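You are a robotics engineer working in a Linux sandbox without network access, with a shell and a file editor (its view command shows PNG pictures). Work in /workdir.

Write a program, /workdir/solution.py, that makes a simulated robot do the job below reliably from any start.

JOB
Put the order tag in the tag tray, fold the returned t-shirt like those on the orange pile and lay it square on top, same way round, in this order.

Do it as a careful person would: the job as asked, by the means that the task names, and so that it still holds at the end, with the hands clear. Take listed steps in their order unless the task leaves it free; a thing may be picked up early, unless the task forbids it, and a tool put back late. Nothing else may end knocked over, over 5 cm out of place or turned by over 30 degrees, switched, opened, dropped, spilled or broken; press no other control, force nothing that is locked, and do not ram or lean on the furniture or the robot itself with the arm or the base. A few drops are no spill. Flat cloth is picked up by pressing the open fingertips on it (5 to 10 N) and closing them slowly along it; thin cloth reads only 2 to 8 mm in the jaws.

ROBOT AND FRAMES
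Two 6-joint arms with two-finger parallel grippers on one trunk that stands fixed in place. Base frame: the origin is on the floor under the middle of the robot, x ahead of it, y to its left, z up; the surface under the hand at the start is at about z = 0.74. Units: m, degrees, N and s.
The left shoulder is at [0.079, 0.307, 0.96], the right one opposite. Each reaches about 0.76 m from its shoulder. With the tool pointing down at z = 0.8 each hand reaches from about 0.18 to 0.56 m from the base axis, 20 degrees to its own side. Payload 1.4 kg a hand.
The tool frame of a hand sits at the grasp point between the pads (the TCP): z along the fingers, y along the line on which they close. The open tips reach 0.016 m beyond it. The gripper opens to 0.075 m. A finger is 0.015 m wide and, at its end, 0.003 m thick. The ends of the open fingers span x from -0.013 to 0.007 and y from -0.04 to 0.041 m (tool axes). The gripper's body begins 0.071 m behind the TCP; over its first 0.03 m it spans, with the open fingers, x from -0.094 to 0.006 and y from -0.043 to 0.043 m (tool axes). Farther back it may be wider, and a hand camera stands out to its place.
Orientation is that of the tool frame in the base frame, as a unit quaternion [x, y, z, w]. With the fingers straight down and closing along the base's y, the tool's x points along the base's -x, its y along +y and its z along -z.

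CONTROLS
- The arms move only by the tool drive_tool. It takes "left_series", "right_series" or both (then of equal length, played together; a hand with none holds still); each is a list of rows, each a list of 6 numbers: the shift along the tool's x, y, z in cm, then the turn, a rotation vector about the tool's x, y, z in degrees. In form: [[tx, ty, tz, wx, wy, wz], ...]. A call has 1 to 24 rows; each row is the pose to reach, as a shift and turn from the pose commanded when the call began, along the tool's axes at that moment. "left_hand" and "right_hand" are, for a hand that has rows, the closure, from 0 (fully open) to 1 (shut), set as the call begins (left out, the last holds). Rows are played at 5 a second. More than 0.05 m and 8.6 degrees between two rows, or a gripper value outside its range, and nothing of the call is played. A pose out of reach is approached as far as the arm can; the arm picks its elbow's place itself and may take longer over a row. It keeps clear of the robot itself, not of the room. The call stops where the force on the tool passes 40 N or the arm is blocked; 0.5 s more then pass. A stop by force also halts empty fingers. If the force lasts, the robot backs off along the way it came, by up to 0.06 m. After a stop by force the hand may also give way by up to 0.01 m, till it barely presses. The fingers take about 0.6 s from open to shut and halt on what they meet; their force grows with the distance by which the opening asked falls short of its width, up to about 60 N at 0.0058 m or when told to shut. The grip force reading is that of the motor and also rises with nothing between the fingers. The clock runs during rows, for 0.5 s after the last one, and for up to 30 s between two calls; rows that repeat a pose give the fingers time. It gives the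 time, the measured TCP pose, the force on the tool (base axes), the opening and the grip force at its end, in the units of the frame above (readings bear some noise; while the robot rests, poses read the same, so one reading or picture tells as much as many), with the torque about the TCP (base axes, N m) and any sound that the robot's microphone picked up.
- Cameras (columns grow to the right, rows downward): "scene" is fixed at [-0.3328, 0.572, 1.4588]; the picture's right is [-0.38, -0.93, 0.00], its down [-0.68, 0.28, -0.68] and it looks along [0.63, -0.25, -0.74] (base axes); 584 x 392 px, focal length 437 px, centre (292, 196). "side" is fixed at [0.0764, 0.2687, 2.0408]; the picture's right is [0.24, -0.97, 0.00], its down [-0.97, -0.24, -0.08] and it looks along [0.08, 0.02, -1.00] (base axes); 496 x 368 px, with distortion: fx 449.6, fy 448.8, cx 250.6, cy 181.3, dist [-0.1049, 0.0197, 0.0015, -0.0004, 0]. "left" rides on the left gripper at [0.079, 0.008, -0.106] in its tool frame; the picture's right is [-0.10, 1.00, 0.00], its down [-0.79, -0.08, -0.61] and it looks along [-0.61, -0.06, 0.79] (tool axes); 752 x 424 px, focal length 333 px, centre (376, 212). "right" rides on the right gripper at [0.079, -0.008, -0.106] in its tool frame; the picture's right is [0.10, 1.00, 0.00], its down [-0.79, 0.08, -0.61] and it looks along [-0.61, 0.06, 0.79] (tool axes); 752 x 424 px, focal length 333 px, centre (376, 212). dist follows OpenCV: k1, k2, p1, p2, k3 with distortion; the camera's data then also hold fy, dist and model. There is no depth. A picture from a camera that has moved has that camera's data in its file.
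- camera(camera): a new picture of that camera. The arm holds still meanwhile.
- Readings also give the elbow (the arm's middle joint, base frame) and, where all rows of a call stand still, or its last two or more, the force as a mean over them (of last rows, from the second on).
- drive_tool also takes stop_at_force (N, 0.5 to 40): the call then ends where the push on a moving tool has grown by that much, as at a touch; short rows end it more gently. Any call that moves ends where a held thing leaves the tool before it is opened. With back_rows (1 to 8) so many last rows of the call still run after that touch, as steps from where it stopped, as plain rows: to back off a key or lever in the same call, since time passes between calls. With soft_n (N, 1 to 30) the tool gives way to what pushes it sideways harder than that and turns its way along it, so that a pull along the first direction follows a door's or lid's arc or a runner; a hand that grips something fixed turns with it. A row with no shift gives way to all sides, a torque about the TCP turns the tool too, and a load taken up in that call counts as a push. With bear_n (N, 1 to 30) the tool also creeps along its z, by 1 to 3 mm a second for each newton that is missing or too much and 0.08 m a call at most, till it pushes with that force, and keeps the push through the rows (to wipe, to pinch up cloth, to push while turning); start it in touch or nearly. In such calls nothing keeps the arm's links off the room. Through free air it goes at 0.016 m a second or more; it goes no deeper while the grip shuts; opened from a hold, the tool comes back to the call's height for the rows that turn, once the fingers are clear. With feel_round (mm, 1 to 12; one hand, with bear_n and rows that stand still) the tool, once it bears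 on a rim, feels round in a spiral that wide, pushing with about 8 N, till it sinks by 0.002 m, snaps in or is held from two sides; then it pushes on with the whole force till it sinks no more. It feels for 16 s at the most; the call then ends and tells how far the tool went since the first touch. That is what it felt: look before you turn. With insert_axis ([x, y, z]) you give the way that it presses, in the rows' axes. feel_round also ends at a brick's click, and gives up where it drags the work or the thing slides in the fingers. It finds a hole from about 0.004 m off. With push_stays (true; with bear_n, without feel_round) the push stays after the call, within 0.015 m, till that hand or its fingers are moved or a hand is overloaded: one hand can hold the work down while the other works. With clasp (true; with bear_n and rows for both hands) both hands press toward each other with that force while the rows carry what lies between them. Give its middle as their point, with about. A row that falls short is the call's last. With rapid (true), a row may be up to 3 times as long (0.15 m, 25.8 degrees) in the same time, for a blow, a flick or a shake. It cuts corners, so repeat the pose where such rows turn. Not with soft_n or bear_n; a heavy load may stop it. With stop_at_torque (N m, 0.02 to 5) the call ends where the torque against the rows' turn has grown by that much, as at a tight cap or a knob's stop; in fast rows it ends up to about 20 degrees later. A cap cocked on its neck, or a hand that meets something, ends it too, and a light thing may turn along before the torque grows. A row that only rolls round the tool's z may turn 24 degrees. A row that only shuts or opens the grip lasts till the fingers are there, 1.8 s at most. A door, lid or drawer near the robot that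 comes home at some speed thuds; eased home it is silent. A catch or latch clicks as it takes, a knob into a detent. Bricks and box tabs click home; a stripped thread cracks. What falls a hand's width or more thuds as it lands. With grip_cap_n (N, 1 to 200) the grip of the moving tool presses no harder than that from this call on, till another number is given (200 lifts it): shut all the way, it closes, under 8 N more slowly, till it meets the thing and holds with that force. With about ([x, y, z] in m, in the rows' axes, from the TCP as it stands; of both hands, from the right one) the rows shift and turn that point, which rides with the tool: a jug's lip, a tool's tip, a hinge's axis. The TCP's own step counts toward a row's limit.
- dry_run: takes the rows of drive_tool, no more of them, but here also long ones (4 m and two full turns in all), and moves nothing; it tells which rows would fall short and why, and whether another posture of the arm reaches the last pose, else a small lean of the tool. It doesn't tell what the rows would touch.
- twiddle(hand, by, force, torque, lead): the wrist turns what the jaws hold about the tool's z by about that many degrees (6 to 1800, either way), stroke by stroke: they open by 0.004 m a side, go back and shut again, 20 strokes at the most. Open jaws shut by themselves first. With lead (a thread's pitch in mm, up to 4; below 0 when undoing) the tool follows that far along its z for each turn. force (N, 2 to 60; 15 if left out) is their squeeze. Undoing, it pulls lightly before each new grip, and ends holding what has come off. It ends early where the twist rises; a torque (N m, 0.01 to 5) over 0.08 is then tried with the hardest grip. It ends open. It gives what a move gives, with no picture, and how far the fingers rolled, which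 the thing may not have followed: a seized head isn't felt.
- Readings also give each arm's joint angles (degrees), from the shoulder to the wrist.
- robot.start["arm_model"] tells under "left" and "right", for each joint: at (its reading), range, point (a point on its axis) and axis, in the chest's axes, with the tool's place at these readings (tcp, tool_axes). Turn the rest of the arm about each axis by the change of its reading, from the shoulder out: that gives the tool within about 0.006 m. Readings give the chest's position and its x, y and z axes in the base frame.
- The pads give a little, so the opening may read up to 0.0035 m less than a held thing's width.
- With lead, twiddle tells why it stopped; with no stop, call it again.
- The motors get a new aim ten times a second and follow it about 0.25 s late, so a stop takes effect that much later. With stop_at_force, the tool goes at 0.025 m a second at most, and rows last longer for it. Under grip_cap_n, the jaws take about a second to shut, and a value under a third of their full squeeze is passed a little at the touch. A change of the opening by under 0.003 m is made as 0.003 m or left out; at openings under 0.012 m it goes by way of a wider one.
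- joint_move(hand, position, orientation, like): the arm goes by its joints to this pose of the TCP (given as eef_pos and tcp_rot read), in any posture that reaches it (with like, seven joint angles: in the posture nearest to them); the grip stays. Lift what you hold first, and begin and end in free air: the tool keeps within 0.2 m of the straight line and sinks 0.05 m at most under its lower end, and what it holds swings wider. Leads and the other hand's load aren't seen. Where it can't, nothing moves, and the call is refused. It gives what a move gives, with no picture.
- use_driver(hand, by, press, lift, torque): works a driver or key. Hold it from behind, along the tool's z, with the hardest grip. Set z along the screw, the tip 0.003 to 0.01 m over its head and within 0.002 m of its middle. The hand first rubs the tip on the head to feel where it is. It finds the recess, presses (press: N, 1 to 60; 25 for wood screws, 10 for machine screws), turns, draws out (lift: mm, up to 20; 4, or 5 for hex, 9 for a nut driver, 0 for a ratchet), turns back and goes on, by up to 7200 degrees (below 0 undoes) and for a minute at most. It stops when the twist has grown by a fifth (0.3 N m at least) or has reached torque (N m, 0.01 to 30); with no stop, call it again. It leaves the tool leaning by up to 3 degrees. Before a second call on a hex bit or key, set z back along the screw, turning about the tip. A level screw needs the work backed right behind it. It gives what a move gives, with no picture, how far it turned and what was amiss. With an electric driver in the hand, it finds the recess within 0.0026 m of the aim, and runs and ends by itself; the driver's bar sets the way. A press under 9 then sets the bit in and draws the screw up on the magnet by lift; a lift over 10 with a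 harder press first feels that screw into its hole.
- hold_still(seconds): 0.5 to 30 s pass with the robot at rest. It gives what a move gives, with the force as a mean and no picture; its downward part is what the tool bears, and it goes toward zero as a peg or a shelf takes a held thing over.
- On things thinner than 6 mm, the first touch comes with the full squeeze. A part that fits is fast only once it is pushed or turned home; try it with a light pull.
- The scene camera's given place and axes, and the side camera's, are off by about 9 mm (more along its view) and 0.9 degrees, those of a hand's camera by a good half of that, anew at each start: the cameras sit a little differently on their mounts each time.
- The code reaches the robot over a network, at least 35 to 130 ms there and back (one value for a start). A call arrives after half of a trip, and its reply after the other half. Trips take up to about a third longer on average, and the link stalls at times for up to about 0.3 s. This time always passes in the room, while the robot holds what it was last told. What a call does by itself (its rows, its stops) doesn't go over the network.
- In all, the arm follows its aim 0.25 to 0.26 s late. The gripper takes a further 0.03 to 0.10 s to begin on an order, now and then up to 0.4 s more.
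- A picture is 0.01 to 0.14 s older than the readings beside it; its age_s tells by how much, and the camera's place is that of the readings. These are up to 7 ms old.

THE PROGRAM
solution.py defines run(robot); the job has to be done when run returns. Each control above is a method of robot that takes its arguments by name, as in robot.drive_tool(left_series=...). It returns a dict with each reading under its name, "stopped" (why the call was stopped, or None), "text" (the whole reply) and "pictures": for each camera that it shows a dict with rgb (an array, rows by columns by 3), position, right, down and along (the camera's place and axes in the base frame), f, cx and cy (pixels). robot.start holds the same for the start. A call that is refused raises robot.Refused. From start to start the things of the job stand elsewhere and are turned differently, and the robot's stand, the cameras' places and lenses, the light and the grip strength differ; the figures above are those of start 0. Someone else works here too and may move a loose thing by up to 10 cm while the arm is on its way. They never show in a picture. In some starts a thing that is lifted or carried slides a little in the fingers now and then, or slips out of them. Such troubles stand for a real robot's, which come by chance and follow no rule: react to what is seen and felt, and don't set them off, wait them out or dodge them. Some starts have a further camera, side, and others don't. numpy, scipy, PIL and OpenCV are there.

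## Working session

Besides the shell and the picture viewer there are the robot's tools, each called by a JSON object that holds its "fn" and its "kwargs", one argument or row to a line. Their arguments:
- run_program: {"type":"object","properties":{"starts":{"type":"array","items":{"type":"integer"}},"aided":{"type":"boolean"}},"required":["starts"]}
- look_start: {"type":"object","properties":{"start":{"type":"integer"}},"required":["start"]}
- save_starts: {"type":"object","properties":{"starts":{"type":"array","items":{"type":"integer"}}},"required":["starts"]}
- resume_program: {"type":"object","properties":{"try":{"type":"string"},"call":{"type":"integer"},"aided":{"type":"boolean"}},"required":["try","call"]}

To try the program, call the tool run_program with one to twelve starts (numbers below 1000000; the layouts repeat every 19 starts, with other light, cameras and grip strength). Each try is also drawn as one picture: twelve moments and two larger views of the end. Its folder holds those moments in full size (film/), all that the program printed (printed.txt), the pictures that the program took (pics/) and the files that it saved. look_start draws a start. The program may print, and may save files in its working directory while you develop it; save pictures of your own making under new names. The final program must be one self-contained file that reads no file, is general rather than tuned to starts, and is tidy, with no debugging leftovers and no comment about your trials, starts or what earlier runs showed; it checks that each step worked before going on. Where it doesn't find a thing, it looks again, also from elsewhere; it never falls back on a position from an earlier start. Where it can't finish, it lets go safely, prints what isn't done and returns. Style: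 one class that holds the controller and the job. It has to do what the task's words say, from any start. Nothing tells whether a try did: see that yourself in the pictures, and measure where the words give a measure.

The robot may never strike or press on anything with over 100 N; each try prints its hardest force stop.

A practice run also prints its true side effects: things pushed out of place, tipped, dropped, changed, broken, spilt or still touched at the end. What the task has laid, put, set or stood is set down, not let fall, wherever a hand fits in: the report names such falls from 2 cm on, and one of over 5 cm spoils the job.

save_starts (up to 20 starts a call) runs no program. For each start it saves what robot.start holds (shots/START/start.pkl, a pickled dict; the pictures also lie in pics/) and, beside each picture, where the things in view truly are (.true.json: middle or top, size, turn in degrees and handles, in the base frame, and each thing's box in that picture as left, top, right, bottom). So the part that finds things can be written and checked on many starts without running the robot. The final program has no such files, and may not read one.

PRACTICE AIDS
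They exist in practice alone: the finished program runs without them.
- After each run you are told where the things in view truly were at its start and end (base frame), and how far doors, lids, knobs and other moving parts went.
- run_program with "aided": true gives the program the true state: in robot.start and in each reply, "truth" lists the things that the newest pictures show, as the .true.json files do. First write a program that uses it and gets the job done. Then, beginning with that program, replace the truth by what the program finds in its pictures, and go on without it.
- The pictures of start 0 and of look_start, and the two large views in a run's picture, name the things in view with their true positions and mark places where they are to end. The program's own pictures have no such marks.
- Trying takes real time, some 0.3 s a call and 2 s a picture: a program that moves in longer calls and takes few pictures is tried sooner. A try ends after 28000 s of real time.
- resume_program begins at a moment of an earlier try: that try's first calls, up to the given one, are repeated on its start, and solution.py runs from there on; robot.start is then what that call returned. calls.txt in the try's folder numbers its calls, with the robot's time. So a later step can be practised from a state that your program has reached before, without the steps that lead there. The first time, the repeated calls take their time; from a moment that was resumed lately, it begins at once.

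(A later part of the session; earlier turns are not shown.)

```bash
cd /workdir; cat src/b_seeing.py src/c_tag.py
```

```text
    # -------------------------------------------------------------------- seeing

    @staticmethod
    def classify(rgb):
        """What each pixel shows, going by its hue against the table's, and its redness."""
        image = cv2.GaussianBlur(rgb.astype(np.float32), (0, 0), 1.0) + 4
        red, blue = np.log(image[..., 0] / image[..., 1]), np.log(image[..., 2] / image[..., 1])
        teal = (red < -0.14) & (np.abs(blue) < 0.15) & (image[..., 1] > 50)
        table_red, table_blue, table_green = (
            [np.median(channel[teal]) for channel in (red, blue, image[..., 1])] if teal.sum() > 500
            else (-0.23, -0.02, 110))
        red, blue = red - table_red - 0.23, blue - table_blue - 0.02
        labels = np.full(red.shape, OTHER, np.uint8)
        labels[(red < -0.125) & (np.abs(blue) < 0.2) & (image[..., 1] > 30)] = TABLE
        labels[(blue > 0.15) & (red < 0)] = TRAY
        labels[(red > 0.09) & (blue < -0.1)] = CLOTH
        bright = image[..., 1] > 1.08 * table_green
        labels[(red > 0) & (red < 0.24) & (blue < -0.1) & bright] = PRINT
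        labels[(blue < -0.33) & (red > -0.15) & (red < 0.16) & (image[..., 1] > 0.85 * table_green)] = TAG
        return labels, red

    def shoot(self, camera):
        """A new picture with what is needed to place its camera."""
        picture = self.call('camera', camera=camera)['pictures'][camera]
        labels, red = self.classify(picture['rgb'])
        return {'camera': camera, 'labels': labels, 'red': red, 'rgb': picture['rgb'],
                'focal': np.array([picture['f'], picture.get('fy') or picture['f']]),
                'centre': np.array([picture['cx'], picture['cy']]), 'dist': picture.get('dist'),
                'position': np.array(picture['position']),
                'axes': np.array([picture['right'], picture['down'], picture['along']]),
                'tool': self.read_pose(camera) if camera in HANDS else None}

    def eye(self, view, errors=None):
        """The true position and axes of a picture's camera."""
        errors = self.errors[view['camera']] if errors is None else errors
        turn = Rotation.from_rotvec(errors[:3], degrees=True).as_matrix()
        if view['tool'] is None:
            return view['position'] + errors[3:6], view['axes'] @ turn.T
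        read, read_axes = view['tool']
        position, axes = self.chain(view['camera'], self.joints_for(view['camera'], read, read_axes) + errors[6:])[2]
        return (position + axes @ (read_axes.T @ (view['position'] - read) + errors[3:6]),
                view['axes'] @ (axes @ turn @ read_axes.T).T)

    def pixels_of(self, view, points):
        """Where points appear in a picture; far outside it if they lie behind the camera."""
        position, axes = self.eye(view)
        local = (np.asarray(points) - position) @ axes.T
        flat = local[..., :2] / np.maximum(local[..., 2:], 1e-3)
        if view['dist'] is not None:
            k1, k2, p1, p2, k3 = view['dist']
            x, y = flat[..., 0], flat[..., 1]
            square = np.minimum(x * x + y * y, 1.5)
            gain = 1 + square * (k1 + square * (k2 + square * k3))
            flat = np.stack([x * gain + 2 * p1 * x * y + p2 * (square + 2 * x * x),
                             y * gain + p1 * (square + 2 * y * y) + 2 * p2 * x * y], -1)
        return np.clip(flat * view['focal'] + view['centre'], -5000, 5000)

    @staticmethod
    def rays_of(view, pixels):
        """Pixels as undistorted rays in the camera's axes."""
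        flat = (np.asarray(pixels, float).reshape(-1, 2) - view['centre']) / view['focal']
        if view['dist'] is not None and len(flat):
            flat = cv2.undistortPoints(flat[:, None], np.eye(3), np.array(view['dist'], float))[:, 0]
        return np.c_[flat, np.ones(len(flat))]

    def on_plane(self, view, rays, height):
        """Where rays meet the level plane at a height above the table."""
        position, axes = self.eye(view)
        rays = rays @ axes
        return position[:2] + rays[:, :2] * (TABLE_Z + height - position[2]) / np.minimum(rays[:, 2:], -0.02)

    def sample(self, view, image, grid, height, border=0):
        """An image of a view, read at a grid of places in a level plane."""
        pixels = self.pixels_of(view, np.dstack([grid, np.full(grid.shape[:2], TABLE_Z + height)])).astype(np.float32)
        mode = cv2.INTER_NEAREST if image.dtype == np.uint8 else cv2.INTER_LINEAR
        return cv2.remap(image, pixels, None, mode, borderValue=border)

    @staticmethod
    def grid(low, high, step):
        return np.dstack(np.meshgrid(np.arange(low[0], high[0], step), np.arange(low[1], high[1], step), indexing='ij'))

    @staticmethod
    def morph(mask, operation, size):
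        kernel = cv2.getStructuringElement(cv2.MORPH_ELLIPSE, (size, size))
        return cv2.morphologyEx(mask.astype(np.uint8), operation, kernel) > 0

    @staticmethod
    def outlines(mask):
        contours = cv2.findContours(mask.astype(np.uint8), cv2.RETR_EXTERNAL, cv2.CHAIN_APPROX_NONE)[0]
        return [contour[:, 0] for contour in contours]

    @staticmethod
    def thinned(points, count):
        return points[::max(1, int(np.ceil(len(points) / count)))]

    def solid(self, thing, place):
        """Points round the foot and the top of a thing that stands at a place."""
        (length, width, height), radius = self.sizes[thing], CORNER_RADIUS[thing]
        rim = self.direction(np.arange(15, 360, 30)).T
        rim = self.to_base(place, np.sign(rim) * (np.array([length, width]) / 2 - radius) + 1.035 * radius * rim)
        return np.vstack([np.c_[rim, np.full(len(rim), TABLE_Z + rise)] for rise in (0, height)])

    def blobs(self, view, thing):
        """Patches of a thing's colour on the table: their middles, areas and edges against the table."""
        labels = view['labels']
        mask = (labels == CLOTH) | (labels == PRINT) if thing == 'pile' else labels == COLOUR[thing]
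        backdrop = (labels == TABLE) | ((labels == TRAY) & (thing == 'tag'))
        backdrop = self.morph(self.morph(backdrop, cv2.MORPH_OPEN, 3), cv2.MORPH_DILATE, 9)
        backdrop[:3], backdrop[-3:], backdrop[:, :3], backdrop[:, -3:] = False, False, False, False
        found = []
        for outline in self.outlines(self.morph(mask, cv2.MORPH_CLOSE, 5)):
            edge = outline[backdrop[outline[:, 1], outline[:, 0]]]
            if len(edge) < max(15, 0.25 * len(outline)):
                continue
            plan = self.on_plane(view, self.rays_of(view, outline), self.sizes[thing][2] / 2)
            middle = (plan.min(axis=0) + plan.max(axis=0)) / 2
            area = cv2.contourArea(cv2.convexHull(plan.astype(np.float32))) / np.prod(self.sizes[thing][:2])
            if self.outside(self.table, middle) < 0.02 and 0.25 < area < 4:
                found.append({'middle': middle, 'whole': len(edge) / len(outline), 'plan': plan,
                              'rays': self.rays_of(view, self.thinned(edge, 50)),
                              'sun': self.sun_in(view, outline, SIZES[thing][2]) if thing == 'pile' and not self.loaded
                              else None})
        return found

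    def sun_in(self, view, outline, height):
        """The ray to the print's disc, if it shows whole within an outline."""
        for patch in self.outlines(self.morph(view['labels'] == PRINT, cv2.MORPH_OPEN, 3)):
            if len(patch) < 12 or cv2.pointPolygonTest(outline, patch.mean(axis=0), False) < 0:
                continue
            rays = self.rays_of(view, patch)
            plan = self.on_plane(view, rays, height).astype(np.float32)
            area, radius = cv2.contourArea(plan), cv2.minEnclosingCircle(plan * 1000)[1] / 1000
            if 0.02 < radius < 0.034 and area > 0.66 * np.pi * radius ** 2:
                return rays.mean(axis=0)
        return None

    def read_print(self, views, guess, height):
        """The place of a folded shirt as its print gives it, its turn being roughly known; or None."""
        disc, found = self.grid((-0.07, -0.07), (0.07, 0.07), 0.0015), []
        ring = np.abs(np.linalg.norm(disc, axis=-1) - 0.051) < 0.019
        for view in views:
            rim = self.to_base(guess, PILE_SUN + 0.06 * self.direction(np.arange(0, 360, 30)).T)
            outline = self.pixels_of(view, [self.point(spot, height) for spot in rim]).astype(np.float32)
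            ray = self.sun_in(view, outline, height) if view['tool'] else None
            if ray is not None:
                sun = (*self.on_plane(view, ray[None], height)[0], guess[2])
                rays = disc[ring & (self.sample(view, view['labels'], self.to_base(sun, disc), height) == PRINT)]
                phase = np.exp(1j * SUN_RAYS * np.arctan2(rays[:, 1], rays[:, 0])).sum() / max(len(rays), 400)
                if abs(phase) > 0.4:
                    turn = guess[2] + np.degrees(np.angle(-phase)) / SUN_RAYS
                    found.append([*self.to_base((*sun[:2], turn), np.negative(PILE_SUN)), turn])
        return np.median(found, axis=0) if found else None

    def shape_misfit(self, view, eye, thing, place, blob):
        """How many pixels a patch's edge, and the print in it, lie from where a thing at a place has them."""
        local = (self.solid(thing, place) - eye[0]) @ eye[1].T
        flat = local[:, :2] / np.maximum(local[:, 2:], 0.02)
        hull = flat[cv2.convexHull(flat.astype(np.float32), returnPoints=False)[:, 0]]
        normals = (np.roll(hull, -1, axis=0) - hull) @ [[0, -1], [1, 0]]
        normals /= np.linalg.norm(normals, axis=1, keepdims=True) + 1e-12
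        misses = (blob['rays'][:, :2] @ normals.T - (hull * normals).sum(axis=1)).max(axis=1) * view['focal'][0] + 0.5
        if blob['sun'] is None:
            return misses
        sun = eye[1] @ (self.point(self.to_base(place, PILE_SUN), self.sizes[thing][2]) - eye[0])
        return np.r_[misses, np.tile((blob['sun'][:2] - sun[:2] / max(sun[2], 0.02)) * view['focal'], 20)]

    def table_rim(self, view):
        """Rays along the borders of the table's colour that no thing of the job makes."""
        labels = view['labels']
        keep = ~self.morph(self.morph((labels == TRAY) | (labels == TAG) | (view['red'] > 0.3), cv2.MORPH_OPEN, 3),
                           cv2.MORPH_DILATE, 15)
        keep[:4], keep[-4:], keep[:, :4], keep[:, -4:] = False, False, False, False
        rim = [outline for outline in self.outlines(self.morph(labels == TABLE, cv2.MORPH_OPEN, 5)) if len(outline) > 150]
        rim = np.vstack(rim + [np.zeros((0, 2), int)])
        rays = self.rays_of(view, rim[keep[rim[:, 1], rim[:, 0]]])
        return self.thinned(rays[np.abs(self.rim_misfit(view, self.eye(view), self.table, rays)) < 30], 150)

    def rim_misfit(self, view, eye, table, rays):
        """How many pixels the rays pass from the nearest edge of the table."""
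        corners = self.to_base(table, np.array([[1, 1], [1, -1], [-1, -1], [-1, 1]]) * np.array(table[3:5]) / 2)
        corners = (np.c_[corners, np.full(4, TABLE_Z)] - eye[0]) @ eye[1].T
        lines = np.cross(corners, np.roll(corners, -1, axis=0))
        misses = rays @ (lines / np.linalg.norm(lines[:, :2], axis=1, keepdims=True)).T * view['focal'][0] + 0.5
        return misses[np.arange(len(rays)), np.abs(misses).argmin(axis=1)]

    @staticmethod
    def adjust(start, spread, terms, scales):
        """Robust least squares. Terms are (indices, function of those values, weight); spread is the prior's."""
        values = np.array(start, float)
        for scale in scales:
            normal, slope = np.diag(spread ** -2.0), (values - start) / spread ** 2
            for indices, misfit, weight in terms:
                residual = misfit(values[indices])
                nudges = np.diag(1e-3 * spread[indices])
                jacobian = np.stack([(misfit(values[indices] + nudge) - residual) / nudge.sum() for nudge in nudges], 1)
                jacobian[np.abs(jacobian * spread[indices]).max(axis=1) > 1000] = 0
                weights = weight / (1 + (residual / scale) ** 2) ** 2
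                normal[np.ix_(indices, indices)] += jacobian.T @ (weights[:, None] * jacobian)
                slope[indices] += jacobian.T @ (weights * residual)
            values -= np.linalg.solve(normal, slope)
        return values

    def find_table(self, views):
        """The rectangle that holds the most of the table's colour and the least else."""
        grid = self.grid((-0.6, -1.3), (1.4, 1.3), 0.01)
        seen = np.array([self.sample(view, view['labels'], grid, 0, 255) for view in views])
        score = np.clip((seen == TABLE).sum(axis=0) - 0.6 * (seen == OTHER).sum(axis=0), -1, 1)
        points, score = grid[score != 0], score[score != 0]
        best = (0, None)
        for turn in np.arange(-45.0, 45.0):
            cells = np.round(self.to_local((0, 0, turn), points) * 100).astype(int) + 200
            limits = np.array([[0, 400], [0, 400]])
            for axis in (0, 1, 0, 1):
                within = (cells[:, 1 - axis] >= limits[1 - axis, 0]) & (cells[:, 1 - axis] <= limits[1 - axis, 1])
                gains = score[within] if limits.max() < 400 else np.maximum(score[within], 0) - 0.1
                total = np.cumsum(np.bincount(cells[within, axis], gains, 400))
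                end = (total - np.minimum.accumulate(total)).argmax()
                limits[axis] = end - total[end::-1].argmin() + 1, end
            gain = total[end] - total[:end + 1].min()
            if gain > best[0]:
                best = gain, (*self.to_base((0, 0, turn), limits.mean(axis=1) / 100 - 2), turn,
                              *(np.diff(limits)[:, 0] + 1) / 100)
        if best[0] < 1000:
            raise RuntimeError('the table is not to be seen')
        self.table = np.array(best[1])

    def sightings(self, views, thing, near, within=0.09):
        """For each view that shows it, the patch of a thing that is near a place."""
        found = []
        for view in views:
            blobs = [blob for blob in self.blobs(view, thing) if np.linalg.norm(blob['middle'] - near[:2]) < within]
            if blobs:
                found.append((view, max(blobs, key=lambda blob: len(blob['plan']))))
        return found

    def locate(self, views, thing, tolerance=1.5):
        """Find a thing where its shape best explains the pictures; whether it was found."""
        middles = []
        for blob in sorted((blob for view in views for blob in self.blobs(view, thing)), key=lambda blob: -blob['whole']):
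            if all(np.linalg.norm(blob['middle'] - middle) > 0.07 for middle in middles):
                middles.append(blob['middle'])
        best = (15, None)
        for middle in middles[:4]:
            terms = [(np.arange(3), lambda place, view=view, eye=self.eye(view), blob=blob:
                      self.shape_misfit(view, eye, thing, place, blob), 1.0)
                     for view, blob in self.sightings(views, thing, middle)]
            for turn in range(0, 360 if thing == 'pile' else 180, 45):
                place = self.adjust([*middle, turn], np.array([0.05, 0.05, 60]), terms,
                                    np.geomspace(40, 2 * tolerance, 9))
                support = sum((1 / (1 + (misfit(place) / tolerance) ** 2)).sum() for _, misfit, _ in terms)
                if support > best[0]:
                    best = support, place
        if best[1] is not None:
            self.places[thing] = best[1]
        return best[1] is not None

    def calibrate(self, views):
        """Fit the joints' offsets, the cameras' mounts, the table and the things to all pictures at once."""
        names = [*self.errors, *self.places, 'table']
        blocks = [*(np.zeros(12) for _ in self.errors), *self.places.values(), self.table]
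        spreads = ([[0.5] * 3 + [0.005] * 3 + [2.0] * 6 if name in HANDS else [0.9] * 3 + [0.01] * 3 + [1.0] * 6
                    for name in self.errors] + [[0.04, 0.04, 20]] * len(self.places) + [[0.04, 0.04, 4, 0.06, 0.06]])
        index = dict(zip(names, np.split(np.arange(sum(map(len, blocks))), np.cumsum([len(b) for b in blocks]))))
        terms = []
        for view in views:
            rays = self.table_rim(view)
            if len(rays):
                terms.append((np.r_[index[view['camera']], index['table']], lambda values, view=view, rays=rays:
                              self.rim_misfit(view, self.eye(view, values[:12]), values[12:], rays), 0.03))
        for thing, place in self.places.items():
            for view, blob in self.sightings(views, thing, place):
                terms.append((np.r_[index[view['camera']], index[thing]],
                              lambda values, view=view, thing=thing, blob=blob: self.shape_misfit(
                                  view, self.eye(view, values[:12]), thing, values[12:], blob),
                              0.03 if thing == 'pile' else 0.08))
        values = self.adjust(np.concatenate(blocks), np.concatenate(spreads), terms, np.geomspace(40, 2.5, 14))
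        self.errors = {name: values[index[name]] for name in self.errors}
        self.places = {thing: values[index[thing]] for thing in self.places}
        self.table = values[index['table']]

    def lookout(self, hand, target, swing=0.0, distance=0.3, height=0.3, roll=0.0):
        """A pose from which a hand's camera sees a place on the table past the fingers."""
        radius = np.clip(self.radius(hand, target) - distance, 0.17, 0.4)
        limits = (-62, 115) if hand == 'left' else (-115, 62)
        tilt = self.bearing((height, self.radius(hand, target) - radius)) - self.bearing((height, distance))
        return self.raised(hand, np.clip(self.azimuth(hand, target) + swing, *limits), radius, height, roll, max(tilt, 0))

    def peek(self, hand, pose):
        self.travel(hand, pose, 0.18, opening=0.0)
        return self.shoot(hand)

    def survey(self):
        """Look all round, find the table, the tray, the tag and the pile, and calibrate on them."""
        self.move({hand: [self.rest_pose(hand)] for hand in HANDS}, opening=0.0)
        views = [self.shoot(camera) for camera in (*self.fixed_cameras, *HANDS)]
        for hand, side in zip(HANDS, (1, -1)):
            views += [self.peek(hand, self.raised(hand, side * azimuth, 0.2, 0.3)) for azimuth in (70, 5, -45)]
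            self.rest([hand])
        self.find_table(views)
        for thing in SIZES:
            self.locate(views, thing, 8)
        for hand in HANDS:
            targets = sorted([place[:2] for place in self.places.values()] + [np.array(self.table[:2])],
                             key=lambda target: self.azimuth(hand, target))
            for target, roll in zip(targets, itertools.cycle((35, -35))):
                if self.radius(hand, target) < 0.85:
                    views.append(self.peek(hand, self.lookout(hand, target, -roll / 2, 0.08, 0.19, roll)))
                    views.append(self.peek(hand, self.lookout(hand, target, roll / 4, 0.25, 0.36, -roll / 2)))
            self.rest([hand])
        for tolerance in (8, 2):
            for thing in SIZES:
                self.locate(views, thing, tolerance)
            self.calibrate(views)
        return views

    def nearer_hand(self, place):
        return min(HANDS, key=lambda hand: self.radius(hand, place[:2]))

    def look_for(self, thing):
        """Find a thing afresh: where it was last seen, else all round."""
        if thing in self.places:
            place = self.places[thing]
            hand = self.nearer_hand(place)
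            views = [self.peek(hand, self.lookout(hand, place, swing, 0.14, 0.26, -2 * swing)) for swing in (-10, 10)]
            if self.locate(views, thing):
                return
        views = []
        for hand, side in zip(HANDS, (1, -1)):
            views += [self.peek(hand, self.raised(hand, side * azimuth, radius, 0.3))
                      for azimuth, radius in ((-50, 0.2), (-20, 0.33), (10, 0.2), (40, 0.33), (80, 0.2))]
            self.rest([hand])
        if not self.locate(views + [self.shoot(camera) for camera in self.fixed_cameras], thing):
            raise RuntimeError(f'the {thing} is not to be seen')

    # ------------------------------------------------------------------- the tag

    def grip_width(self, hand):
        return self.reading[hand + '_grip_width']

    def correct(self, hand, pose):
        """A pose shifted to make up for how far the hand now trails its command."""
        miss = self.aimed(hand)[0] - self.actual(hand)[0]
        return pose[0] + np.clip(miss, -0.008, 0.008), pose[1]

    def tag_grasp(self, hands):
        """The hand and pose that take the tag most squarely, across its width if possible."""
        tag, options = self.places['tag'], []
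        for hand, quarter in itertools.product(hands, range(4)):
            heading = tag[2] + 90 * quarter
            pose = self.level_stance(hand, self.point(tag, 0.02), [heading])
            if pose is None:
                continue
            fingers = tag[:2] + np.outer([-0.042, 0.042], self.direction(heading + 90))
            cramped = max(0, 0.012 - min(self.outside(box, fingers).min() for box in self.obstacles()))
            cost = (self.angle_between(pose[1], self.attitude(heading)) + 40 * (quarter % 2) + 5000 * cramped
                    + 0.1 * abs(self.wrap(heading - self.azimuth(hand, tag)))
                    + 500 * max(0, self.radius(hand, self.places['tray'][:2]) - 0.55))
            options.append((cost, hand, pose))
        if not options:
            raise RuntimeError('the tag is out of reach')
        return min(options, key=lambda option: option[0])[1:]

    def pick_tag(self):
        """The hand that now holds the tag, or None."""
        hand = self.tag_grasp(HANDS)[0]
        for _ in range(4):
            before = self.places['tag']
            position, axes = self.tag_grasp([hand])[1]
            self.travel(hand, self.lean(hand, position + 0.06 * UP, axes), 0.1, FULL_OPENING, 0.235)
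            if not self.locate([self.shoot(hand)], 'tag'):
                return None
            after = self.places['tag']
            if np.linalg.norm(after[:2] - before[:2]) < 0.012 and abs(self.wrap(after[2] - before[2], 180)) < 8:
                break
        position = self.point(self.places['tag'], 0.02)
        self.move({hand: [(position + 0.035 * UP, axes)]}, 0.1)
        if self.move({hand: [self.correct(hand, (position, axes))]}, 0.08):
            self.set_jaws([hand], 0.0, grip_cap_n=25)
        self.holding[hand] = 0.03 < self.grip_width(hand) < 0.068
        if self.holding[hand]:
            return hand
        self.set_jaws([hand], FULL_OPENING)
        return None

    def tray_stance(self, hand, grasp):
        """A pose that sets the tag down in the tray, leaning as nearly as possible as in the grasp."""
        tray, options = self.places['tray'], []
        inward = -self.direction(self.azimuth(hand, tray))
        for shift, turn in itertools.product((0.0, 0.018), range(-90, 91, 15)):
            axes = self.turn(2, self.azimuth(hand, tray) + turn - self.bearing(grasp[:, 1]) + 90) @ grasp
            pose = self.lean(hand, self.point(tray[:2] + shift * inward, 0.026), axes)
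            if pose is not None:
                lean = self.angle_between(axes, pose[1])
                options.append((lean + 100 * shift + 0.02 * abs(turn),
                                (pose[0] + 0.02 * np.sin(np.radians(lean)) * UP, pose[1])))
        if not options:
            raise RuntimeError('the tray is out of reach')
        return min(options, key=lambda option: option[0])[1]

    def carry_tag(self, hand):
        grasp, width = self.aimed(hand)[1], self.grip_width(hand)
        for _ in range(4):
            before = self.places['tray']
            position, axes = self.tray_stance(hand, grasp)
            above = self.lean(hand, self.point(position, 0.075), axes)
            if not self.move({hand: self.way_over(hand, above, 0.075)}, 0.15) or self.grip_width(hand) < 0.02:
                break
            if not self.locate([self.shoot(camera) for camera in (hand, *self.fixed_cameras)], 'tray'):
                self.places['tray'] = before
            if np.linalg.norm(self.places['tray'][:2] - before[:2]) < 0.015:
                self.move({hand: [self.correct(hand, (position, axes))]}, 0.08)
                break
        self.holding[hand] = False
        self.set_jaws([hand], min(FULL_OPENING, width + 0.014))
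        position, axes = self.aimed(hand)
        self.move({hand: [self.lean(hand, self.point(position, 0.1), axes)]}, 0.15)

    def put_tag_in_tray(self):
        for _ in range(6):
            self.look_for('tray')
            self.look_for('tag')
            if self.outside(self.box_of('tray'), self.places['tag']) < -0.02:
                return
            hand = self.pick_tag()
            if hand:
                self.carry_tag(hand)
                self.places['tag'] = self.places['tray']
        raise RuntimeError('the tag is not in the tray')
```

```bash
cd /workdir; cat src/d_cloth.py
```

```text
    # -------------------------------------------------------- seeing the t-shirt

    def clearance(self, points):
        """How far points are from the tray and the pile."""
        return np.minimum.reduce([self.outside(box, points) for box in self.obstacles()])

    def room(self, points):
        """How far points are from the table's edge, the tray and the pile."""
        return np.minimum(-self.outside(self.table, points), self.clearance(points))

    def chart(self, views, height=0.005):
        """The t-shirt from above: cells that some picture shows as cloth and none as table."""
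        grid = self.grid((-0.1, -0.9), (1.0, 0.8), CELL)
        seen = []
        for view in views:
            labels = view['labels'].copy()
            for thing in ('tray', 'pile'):
                corners = self.solid(thing, self.places[thing])
                corners[:, :2] += 0.12 * (corners[:, :2] - self.places[thing][:2])
                pixels = self.pixels_of(view, corners)
                if np.abs(pixels).max() < 5000:
                    hidden = cv2.fillConvexPoly(np.zeros_like(labels), cv2.convexHull(pixels.astype(np.int32)), 1)
                    labels[(hidden > 0) & (labels != TABLE)] = OTHER
            seen.append(self.sample(view, labels, grid, height))
        seen = np.array(seen)
        cloth = ((seen == CLOTH) | (seen == PRINT)).any(axis=0) & ~(seen == TABLE).any(axis=0)
        cloth = self.morph(cloth & (self.outside(self.table, grid) < 0.002), cv2.MORPH_OPEN, 3)
        outlines = self.outlines(self.morph(cloth, cv2.MORPH_CLOSE, 5))
        if not outlines or max(map(cv2.contourArea, outlines)) * CELL ** 2 < 0.003:
            return None
        outline = max(outlines, key=cv2.contourArea)
        mask = cv2.fillPoly(np.zeros(cloth.shape, np.uint8), [outline], 1) > 0
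        printed = self.morph(mask, cv2.MORPH_ERODE, 3) & ((seen == PRINT).sum(axis=0) > 0.5 * (seen == CLOTH).sum(axis=0))
        return {'grid': grid, 'mask': mask, 'points': grid[mask], 'print': grid[printed], 'views': views,
                'outline': grid[outline[:, 1], outline[:, 0]], 'middle': grid[mask].mean(axis=0),
                'area': mask.sum() * CELL ** 2, 'height': height}

    def watch(self, middle, height=0.005):
        """Look at the t-shirt, thought to lie round a place, from several sides."""
        for attempt in range(3):
            views = []
            for hand in HANDS:
                if self.radius(hand, middle) < 0.75 or attempt:
                    for swing, distance in ((-12, 0.36), (12, 0.2)) if hand == 'left' else ((12, 0.36), (-12, 0.2)):
                        views.append(self.peek(hand, self.lookout(hand, middle, swing * (1 + 2 * attempt), distance)))
                self.rest([hand])
            shirt = self.chart(views + [self.shoot(camera) for camera in self.fixed_cameras], height)
            if shirt and (attempt or np.linalg.norm(shirt['middle'] - middle) < 0.2):
                return shirt
            middle = shirt['middle'] if shirt else middle
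        raise RuntimeError('the t-shirt is not to be seen')

    def tips(self, shirt):
        """The corners of the outline, sharpest first: where each is, the way into the cloth and its sharpness."""
        outline, found = shirt['outline'], []
        near = np.linalg.norm(outline[:, None] - shirt['points'][::2], axis=2) < 0.04
        cover = near.sum(axis=1) * 2 * CELL ** 2 / (np.pi * 0.04 ** 2)
        for index in np.argsort(cover):
            if cover[index] < 0.4 and all(np.linalg.norm(outline[index] - tip['at']) > 0.06 for tip in found):
                inward = shirt['points'][::2][near[index]].mean(axis=0) - outline[index]
                found.append({'at': outline[index], 'inward': inward / np.linalg.norm(inward), 'cover': cover[index]})
        return found

    def edge_near(self, shirt, spot):
        """The point of the cloth's edge that is nearest to a spot, and the way into the cloth there."""
        outline = shirt['outline']
        index = np.linalg.norm(outline - spot, axis=1).argmin()
        piece = outline[np.arange(index - 6, index + 7) % len(outline)]
        middle = piece.mean(axis=0)
        along, inward = np.linalg.svd(piece - middle)[2]
        near = shirt['points'][np.linalg.norm(shirt['points'] - middle, axis=1) < 0.02]
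        return middle + along * (along @ (outline[index] - middle)), inward * np.sign(inward @ (near.mean(axis=0) - middle))

    @staticmethod
    def beyond(polygon, points):
        """How far points lie outside a polygon; negative within it."""
        edges = np.roll(polygon, -1, axis=0) - polygon
        spans = np.asarray(points)[..., None, :] - polygon
        shares = np.clip((spans * edges).sum(axis=-1) / (edges ** 2).sum(axis=-1), 0, 1)
        distances = np.linalg.norm(spans - shares[..., None] * edges, axis=-1).min(axis=-1)
        angles = np.degrees(np.arctan2(spans[..., 1], spans[..., 0]))
        winding = ShirtFolder.wrap(np.roll(angles, -1, axis=-1) - angles).sum(axis=-1)
        return np.where(np.abs(winding) > 180, -distances, distances)

    def match(self, shirt, polygon, turns=range(0, 360, 6)):
        """The place (x, y, turn) at which a pattern's outline best agrees with the cloth's."""
        step, centre = 4 * CELL, polygon.mean(axis=0)
        cloth = cv2.resize(shirt['mask'].astype(np.float32), None, fx=0.25, fy=0.25, interpolation=cv2.INTER_AREA)
        distance = self.beyond(polygon - centre, self.grid((-0.4, -0.4), (0.405, 0.405), step)) / step
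        kernel = (-distance * np.exp(-distance ** 2 / 3) + 0.05 * (distance < 0)).astype(np.float32)
        best = (-np.inf, None)
        for turn in turns:
            turned = cv2.warpAffine(kernel, cv2.getRotationMatrix2D((40, 40), -float(turn), 1), kernel.shape)
            score = cv2.filter2D(cloth, -1, turned, borderType=cv2.BORDER_CONSTANT)
            if score.max() > best[0]:
                spot = shirt['grid'][0, 0] + step * (np.array(np.unravel_index(score.argmax(), score.shape)) + 0.375)
                best = score.max(), [*self.to_base((*spot, turn), -centre), turn]
        outline = self.thinned(shirt['outline'], 250)
        terms = [(np.arange(3), lambda place: 1000 * self.beyond(polygon, self.to_local(place, outline)), 0.05)]
        return self.adjust(best[1], np.array([0.02, 0.02, 5]), terms, np.geomspace(15, 5, 6))

    def find_hem(self, shirt):
        """The two tips that a straight edge of the hem's length joins, square to straight sides; or None."""
        best = (0.6, None)
        for first, second in itertools.permutations(self.tips(shirt), 2):
            length = np.linalg.norm(first['at'] - second['at'])
            if 0.25 < length < 0.35:
                place = (*(first['at'] + second['at']) / 2, self.bearing(first['at'] - second['at']) - 90)
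                local = self.to_local(place, shirt['outline'])
                sides = [np.linspace((0.02, side * length / 2), (0.15, side * length / 2), 10) for side in (1, -1)]
                probes = np.array([np.linspace((0, -length / 2), (0, length / 2), 10), *sides])
                misses = np.linalg.norm(probes[:, :, None] - local, axis=-1).min(axis=-1)
                fit = (1 / (1 + (misses / [[0.02], [0.04], [0.04]]) ** 2)).mean(axis=1).prod()
                if fit > best[0] and self.to_local(place, shirt['middle'])[0] > 0.1:
                    best = fit, (first, second)
        return best[1]

    def realign(self, hand, shirt, spot):
        """How far from its charted place a hand's camera, close by, sees the cloth's edge round a spot."""
        view = self.shoot(hand)
        table = self.morph(self.morph(view['labels'] == TABLE, cv2.MORPH_OPEN, 3), cv2.MORPH_DILATE, 11)
        edge = np.vstack(self.outlines(self.morph(view['labels'] == CLOTH, cv2.MORPH_OPEN, 5)) + [np.zeros((0, 2), int)])
        points = self.on_plane(view, self.rays_of(view, edge[table[edge[:, 1], edge[:, 0]]]), shirt['height'])
        points = self.thinned(points[np.linalg.norm(points - spot, axis=1) < 0.1], 80)
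        if len(points) < 20:
            return np.zeros(2)
        outline = shirt['outline'][::3]
        terms = [(np.arange(2), lambda shift: 1000 * self.beyond(outline, points - shift), 2 / len(points))]
        return self.adjust(np.zeros(2), np.full(2, 0.004), terms, np.geomspace(25, 5, 6))

    # ------------------------------------------------------------ handling cloth

    def pinch_margin(self, hand, points):
        """Roughly how far within a hand's reach for a pinch the points lie."""
        radius = self.radius(hand, points)
        return np.minimum.reduce([PINCH_REACH - radius, radius - 0.18, self.outside(MOUNTING_PLATE, points) - 0.075,
                                  self.room(points) - 0.01])

    def pinch_stance(self, hand, spot, heading=None, height=0.0):
        """A pose with the fingertips on the cloth at a spot, as near to a heading (or its opposite) as can be."""
        azimuth = self.azimuth(hand, spot)
        wish = azimuth if heading is None else azimuth + self.wrap(heading - azimuth, 180)
        headings = sorted(azimuth + np.arange(-100, 101, 10), key=lambda option: abs(option - wish))
        for most_tilt in (24, 44):
            pose = self.level_stance(hand, self.point(spot, height + 0.013), [wish, *headings], most_tilt)
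            if pose is not None:
                return self.point(spot, height) - FINGER_TIP * pose[1][:, 2], pose[1]
        return None

    def pinch_choices(self, hand, spot, heading, height=0.0):
        """All poses with level fingertips at a spot, best first, each with a cost for leaning and for its heading."""
        azimuth, choices = self.azimuth(hand, spot), []
        for swing, tilt in itertools.product(range(-105, 106, 15), range(-28, 45, 8)):
            axes = self.attitude(azimuth + swing, tilt)
            pose = self.point(spot, height) - FINGER_TIP * axes[:, 2], axes
            if all(self.reaches(hand, pose[0] + rise * UP, axes) for rise in (-0.004, 0.04)):
                choices.append((abs(self.wrap(azimuth + swing - heading, 180)) + abs(tilt) + 0.1 * abs(swing), pose))
        return sorted(choices, key=lambda choice: choice[0])

    def best_ways(self, choices):
        """Of each hand's ways, given with their costs, the cheapest that leave the arms room; or None."""
        if not all(choices.values()):
            return None
        if len(choices) == 1:
            return {hand: min(choice, key=lambda option: option[0])[1] for hand, choice in choices.items()}
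        left, right = (np.array([[self.balls(hand, pose) for pose in way] for _, way in choices[hand]]) for hand in HANDS)
        gaps = np.array([(np.linalg.norm(balls[:, :, None, :3] - right[:, :, None, :, :3], axis=-1)
                          - balls[:, :, None, 3] - right[:, :, None, :, 3]).min(axis=(1, 2, 3)) for balls in left])
        costs = np.add.outer(*([cost for cost, _ in choices[hand]] for hand in HANDS))
        best = np.unravel_index((costs - 4000 * np.minimum(gaps, 0.03) + 1e4 * (gaps < 0.008)).argmin(), gaps.shape)
        return {hand: choices[hand][index][1] for hand, index in zip(HANDS, best)} if gaps[best] >= 0.008 else None

    def close_stances(self, spots, heading, height=0.0):
        """Poses with level fingertips at a spot for each hand that leave the arms room, or None."""
        ways = self.best_ways({hand: [(cost, [pose]) for cost, pose in self.pinch_choices(hand, spot, heading, height)]
                               for hand, spot in spots.items()})
        return ways and {hand: way[0] for hand, way in ways.items()}

    def holding_at(self, hand, tip, axes):
        """The pose with the fingertips at a point that differs least from these axes, or None."""
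        for twist in (0, -12, 12, -24, 24, -36, 36, -50, 50):
            pose = tip - FINGER_TIP * axes[:, 2], self.turn(2, twist) @ axes
            for _ in range(2):
                pose = pose and self.lean(hand, tip - FINGER_TIP * pose[1][:, 2], pose[1])
            if pose:
                return pose
        return None

    def plan_hold(self, tips, turns, heading):
        """Ways that pinch at each hand's first point and lead the tips through the others, turned as asked; or None."""
        choices = {}
        for hand, points in tips.items():
            choices[hand] = []
            for cost, first in self.pinch_choices(hand, points[0][:2], heading)[:40]:
                way, strain = [first], []
                for tip, turn in zip(points[1:], turns[1:]):
                    way.append(self.holding_at(hand, tip, turn @ first[1]))
                    if way[-1] is None or self.angle_between(way[-1][1], way[-2][1]) > 75:
                        break
                    strain.append(self.angle_between(way[-1][1], turn @ first[1]))
                else:
                    choices[hand].append((cost + np.mean(strain) + strain[-1], way))
        return self.best_ways(choices)

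    def shifted(self, hand, pose, shift):
        """A pose moved by a level shift, and leaned if it then has to."""
        return self.lean(hand, pose[0] + np.r_[shift, 0], pose[1]) or pose

    def pinch(self, poses, shirt, opening=0.04):
        """Press the open fingertips on the cloth and close them; the aim's corrections, or None if one got none."""
        shifts = {}
        for hand, (position, axes) in poses.items():
            self.travel(hand, self.lean(hand, position + 0.06 * UP, axes), 0.1, opening)
            shifts[hand] = self.realign(hand, shirt, position[:2])
        if max(map(np.linalg.norm, shifts.values())) > 0.035:
            return None
        for attempt in range(3):
            aims = {}
            for hand, (position, axes) in poses.items():
                inward = shirt['middle'] - position[:2]
                # Leaning fingers slide forward as they bear down, so they start a little short.
                aims[hand] = self.shifted(hand, (position, axes), shifts[hand] - 0.018 * axes[:2, 2]
                                          + 0.005 * attempt * inward / np.linalg.norm(inward))
            self.move({hand: [(position + 0.014 * UP, axes)] for hand, (position, axes) in aims.items()}, 0.12)
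            self.move({hand: [self.correct(hand, (position + 0.005 * UP, axes))]
                       for hand, (position, axes) in aims.items()}, 0.1)
            self.holding.update(dict.fromkeys(aims, True))
            self.move({hand: [self.aimed(hand)] * 3 for hand in aims}, bear_n=6 + attempt)
            self.set_jaws(aims, 0.0, bear_n=6 + attempt, grip_cap_n=60)
            poses = {hand: pose for hand, pose in poses.items() if not self.has_cloth(hand)}
            if not poses:
                return shifts
            self.move({hand: [(aims[hand][0] + 0.025 * UP, aims[hand][1])] for hand in poses}, 0.12)
            self.set_jaws(poses, opening + 0.008 * (attempt + 1))
        return None

    def has_cloth(self, hand):
        return self.grip_width(hand) > 0.0008

    def let_go(self, hands, stroke=None, opening=0.025):
        """Open the fingers, stroke the pinched end flat if asked to, and draw them up out of the cloth."""
        self.set_jaws(hands, opening)
        if stroke:
            self.move(stroke, 0.1)
        self.holding.update(dict.fromkeys(hands, False))
        self.move({hand: [self.lean(hand, self.aimed(hand)[0] + 0.07 * UP, self.aimed(hand)[1])] for hand in hands})

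    def pair(self, middle, facing, width, height):
        """Poses of both hands side by side, on a line across the direction that they face."""
        poses = {}
        for hand, side in zip(HANDS, (0.5, -0.5)):
            spot = np.asarray(middle) + side * width * self.direction(facing + 90)
            roll = np.clip(0.7 * self.wrap(facing - self.azimuth(hand, spot)), -50, 50)
            poses[hand] = self.stance(hand, self.point(spot, height), roll)
        return poses

    def move_pair(self, steps, **options):
        poses = [pose for pose in (self.pair(*step) for step in steps) if all(pose.values())]
        return bool(poses) and self.move({hand: [pose[hand] for pose in poses] for hand in HANDS}, **options)

    # ----------------------------------------------------------------- spreading

    def hands_apart(self):
        return np.linalg.norm(self.actual('left')[0] - self.actual('right')[0])

    def lift_and_stretch(self, centre):
        """Raise both pinches, part them till the cloth is taut and shake it; the taut width, or None if it slipped."""
        left, right = (self.aimed(hand)[0][:2] for hand in HANDS)
        middle, facing = (left + right) / 2, self.wrap(self.bearing(left - right) - 90)
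        apart = np.linalg.norm(left - right)
        width = max(0.22, apart - 0.02)
        high = np.array([0.44, np.clip(centre[1], -0.1, 0.1)])
        self.move({hand: [self.lean(hand, self.aimed(hand)[0] + 0.05 * UP, self.aimed(hand)[1])] for hand in HANDS})
        if not self.move_pair([((middle + centre) / 2, 0.8 * facing, width, 0.22),
                               ((centre + high) / 2, 0.45 * facing, width, 0.38), (high, 0.0, width, HANG_HEIGHT)]):
            return None
        while width < 0.58 and width - self.hands_apart() < 0.015:
            width += 0.035
            if not self.move_pair([(high, 0.0, width, HANG_HEIGHT)]):
                return None
        width = self.hands_apart() - 0.012
        shaken = self.move_pair([(high, 0.0, width, HANG_HEIGHT - dip) for dip in (0, 0.09, 0, 0.09, 0, 0)], speed=0.6)
        return width if shaken and all(map(self.has_cloth, HANDS)) else None

    def best_lay(self, facings, rate):
        """The end (x, y, facing) of a lay with the best rating; rate gets a function from its frame to the base's."""
        ends = self.grid((0.1, -0.5), (0.7, 0.5), 0.01).reshape(-1, 2)
        scores = np.array([rate(lambda ahead, across: ends + self.to_base((0, 0, facing), (ahead, across)))
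                           - 1e-4 * abs(facing) for facing in facings])
        facing, end = np.unravel_index(scores.argmax(), scores.shape)
        return np.array([*ends[end], facings[facing]])

    def plan_trial_lay(self, width, depth=0.35):
        """Where the hands end that lay cloth of this width in front of them, so that its far tips can be pinched."""
        def rate(at):
            room = np.minimum.reduce([self.room(at(ahead, across)) for ahead in np.linspace(0, depth, 5)
                                      for across in np.linspace(-1, 1, 7) * (0.02 + (width + ahead / depth * (0.33 - width)) / 2)])
            reach = np.minimum.reduce([margin for hand, side in zip(HANDS, (0.5, -0.5)) for margin in (
                self.pinch_margin(hand, at(0, side * width)) + 0.01, HIGH_REACH - self.radius(hand, at(depth, side * width)))])
            far = np.minimum(*(self.pinch_margin(hand, at(depth - 0.02, side * 0.27))
                               for hand, side in zip(HANDS, (0.5, -0.5))))
            return np.minimum(room, 0.03) + 3 * np.minimum(reach, 0.0) + 0.5 * np.minimum(far, 0.04)
        return self.best_lay(np.arange(-60.0, 61.0, 7.5), rate)

    def plan_final_lay(self):
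        """Where the hands end that lay the t-shirt by its hem, collar towards the robot, for folding."""
        def rate(at):
            def least(measure, alongs, acrosses):
                return np.minimum.reduce([measure(at(-along, across)) for along in alongs for across in acrosses])
            body = least(self.clearance, np.linspace(-0.02, 0.38, 6), np.linspace(-0.157, 0.157, 5))
            sleeves = least(self.room, (0.23, 0.31), (-0.22, 0.22))
            inside = least(lambda points: -self.outside(self.table, points), (0, 0.39), (-0.1, 0.1))
            near = least(lambda points: self.outside(MOUNTING_PLATE, points) - 0.05, (0.37,), (-0.075, 0.075))
            far = np.minimum.reduce([reach - self.radius(hand, at(along, side * across))
                                     for hand, side in zip(HANDS, (1, -1))
                                     for reach, along, across in ((PINCH_REACH, -0.015, 0.146), (0.675, 0.01, 0.05))])
            return (np.minimum(body - 0.025, 0) + 0.3 * np.minimum(sleeves - 0.01, 0) + 0.5 * np.minimum(inside - 0.015, 0)
                    + 2 * np.minimum(near, 0) + 2 * np.minimum(far, 0)
                    + 0.1 * np.minimum(far, 0.04) + 0.15 * np.minimum(np.minimum(near, inside), 0.05))
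        return self.best_lay(np.arange(-45.0, 46.0, 5.0), rate)

    def plan_turning_lay(self, width):
        """Where the hands end that set the hem down in line with the robot's view, for either to take either end."""
        def rate(at):
            reach = np.minimum.reduce([self.pinch_margin(hand, at(0, side * width))
                                       for hand in HANDS for side in (0.5, -0.5)])
            room = np.minimum.reduce([self.room(at(-behind, across)) for behind in (0.0, 0.1, 0.2)
                                      for across in (-0.15, 0.0, 0.15)])
            return 2 * np.minimum(reach, 0.02) + np.minimum(room, 0.03)
        return self.best_lay(np.array([-90.0, 90.0]), rate)

    @staticmethod
    def descent(run, length):
        """Distances from the end and heights by which a hand lays down cloth that hangs from it."""
        return [(run, length + 0.02), *np.linspace((run - 0.012, min(run, length) - 0.01), (0.025, 0.028), 6), (0.0, 0.02)]

    def lay_out(self, width, end, depth):
        """Lay the hanging cloth so that it ends ahead of the hands by a depth, or behind them if that is negative."""
        way, length = np.sign(depth) * self.direction(end[2]), abs(depth)
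        run = max([run for run in np.arange(0.1, length + 0.02, 0.01)
                   if all(self.pair(end[:2] + (run + 0.01) * way, end[2], width, length + 0.02).values())], default=0.1)
        if self.move_pair([(end[:2] + run * way, end[2], width, HANG_HEIGHT - 0.04)], speed=0.15):
            self.call('hold_still', seconds=1.0)
            self.move_pair([(end[:2] + along * way, end[2], width, height) for along, height in self.descent(run, length)],
                           speed=0.18)
        self.let_go(HANDS, {hand: [self.shifted(hand, self.aimed(hand), -0.025 * way)] for hand in HANDS})
        return end[:2] + length / 2 * way

    def pair_grasp(self, first, second, swap=None):
        """Poses for the two hands to pinch two tips at once, or None; swap is a place that the left hand must avoid."""
        options = []
        for tips in ((first, second), (second, first)):
            across = self.wrap(self.bearing(tips[0]['at'] - tips[1]['at']) - 90)
            if abs(across) > 115 or (swap is not None and np.linalg.norm(tips[0]['at'] - swap)
                                     < np.linalg.norm(tips[1]['at'] - swap)):
                continue
            spots = {hand: tip['at'] + 0.022 * tip['inward'] for hand, tip in zip(HANDS, tips)}
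            poses = self.close_stances(spots, 0.5 * across)
            if poses:
                options.append((abs(across), poses))
        return min(options, key=lambda option: option[0])[1] if options else None

    def trial_grasp(self, shirt, held):
        """Poses to pinch two tips that lie far apart and far from where the cloth was last held, or None."""
        def promise(tips):
            fresh = sum(min([0.2] + [np.linalg.norm(tip['at'] - spot) for spot in held]) for tip in tips)
            return (min(np.linalg.norm(tips[0]['at'] - tips[1]['at']), 0.3) + 0.5 * fresh
                    - 0.5 * sum(tip['cover'] for tip in tips) + 0.02 * self.chance.random())
        for first, second in sorted(itertools.combinations(self.tips(shirt), 2), key=promise, reverse=True):
            poses = np.linalg.norm(first['at'] - second['at']) > 0.16 and self.pair_grasp(first, second)
            if poses:
                return poses
        return None

    def fetch(self, shirt):
        """Lift the t-shirt by a tip with one hand and lay it in a line where both can take its ends."""
        middles = self.grid((0.15, -0.5), (0.65, 0.5), 0.02).reshape(-1, 2)
        best = (-np.inf, None)
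        for angle in np.arange(20.0, 161.0, 10.0):
            half = 0.2 * self.direction(angle)
            room = np.minimum.reduce([self.room(middles + share * half) for share in np.linspace(-1, 1, 9)]) - 0.06
            reach = np.minimum(self.pinch_margin('left', middles + half), self.pinch_margin('right', middles - half))
            score = np.minimum(room, 0.03) + 2 * np.minimum(reach, 0.08) - 1e-4 * abs(angle - 90) - 0.05 * np.abs(middles[:, 1])
            if score.max() > best[0]:
                best = score.max(), (middles[score.argmax()] - half, middles[score.argmax()] + half)
        spots = [tip['at'] + 0.022 * tip['inward'] for tip in self.tips(shirt)] + list(shirt['points'][::50])
        spot, hand = next(((spot, hand) for spot in spots for hand in HANDS if self.pinch_margin(hand, spot) > 0.01
                           and self.pinch_stance(hand, spot)), (None, None))
        if hand is None:
            raise RuntimeError('the t-shirt is out of reach')
        start, end = best[1] if hand == 'left' else best[1][::-1]
        if self.pinch({hand: self.pinch_stance(hand, spot)}, shirt):
            way = [(spot, 0.07), ((spot + shirt['middle']) / 2, 0.25), (shirt['middle'], 0.45), (start, 0.56),
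                   *((end + share * (start - end), 0.025 + 0.47 * share ** 0.9) for share in np.linspace(1, 0, 7))]
            self.move({hand: [pose for pose in (self.stance(hand, self.point(*step)) for step in way) if pose]})
        self.let_go([hand])
        return (start + end) / 2

    def lies_flat(self, shirt):
        """The t-shirt's place if its body lies spread out, whatever its sleeves do; else None."""
        place = self.match(shirt, SHIRT)
        local = self.to_local(place, shirt['outline'])
        body = (local[:, 0] < 0.2) | (np.abs(local[:, 1]) < 0.1)
        misses = np.abs(self.beyond(SHIRT, local[body]))
        return place if np.percentile(misses, 90) < 0.02 and shirt['area'] > 0.115 else None

    def spread(self, middle):
        """Lay the t-shirt flat, face down, with its collar towards the robot; its chart and its place."""
        held, swap, by_hem = [], None, 0
        for _ in range(MOST_LAYS):
            shirt = self.watch(middle)
            place, middle = self.lies_flat(shirt), shirt['middle']
            face_up = len(shirt['print']) * CELL ** 2 > 0.0008
            towards = place is not None and abs(self.wrap(place[2])) > 120
            if by_hem and towards and not face_up:
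                return shirt, place
            hem = self.find_hem(shirt) if by_hem < 3 else None
            if swap is not None:
                hem = [min(self.tips(shirt), key=lambda tip: np.linalg.norm(tip['at'] - spot)) for spot in held]
            poses = hem and self.pair_grasp(*hem, swap)
            by_hem = by_hem + 1 if poses else 0
            poses = poses or self.trial_grasp(shirt, held)
            held, swap = [], None
            if not poses:
                middle = self.fetch(shirt)
                continue
            behind = self.to_local((*poses['left'][0][:2], self.bearing(poses['left'][0] - poses['right'][0]) - 90),
                                   middle)[0] < 0
            width = self.pinch(poses, shirt) and self.lift_and_stretch(middle)
            if not width:
                self.let_go(HANDS)
                by_hem = 0
                continue
            turn_over = by_hem and face_up and behind
            end, depth = ((self.plan_turning_lay(width), -0.3) if turn_over else (self.plan_final_lay(), -0.42) if by_hem
                          else (self.plan_trial_lay(width), 0.35))
            middle = self.lay_out(width, end, depth)
            held = self.to_base(end, [(0, width / 2), (0, -width / 2)])
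            if turn_over:
                swap, by_hem = held[0], 0
        raise RuntimeError('the t-shirt is not spread out')
```

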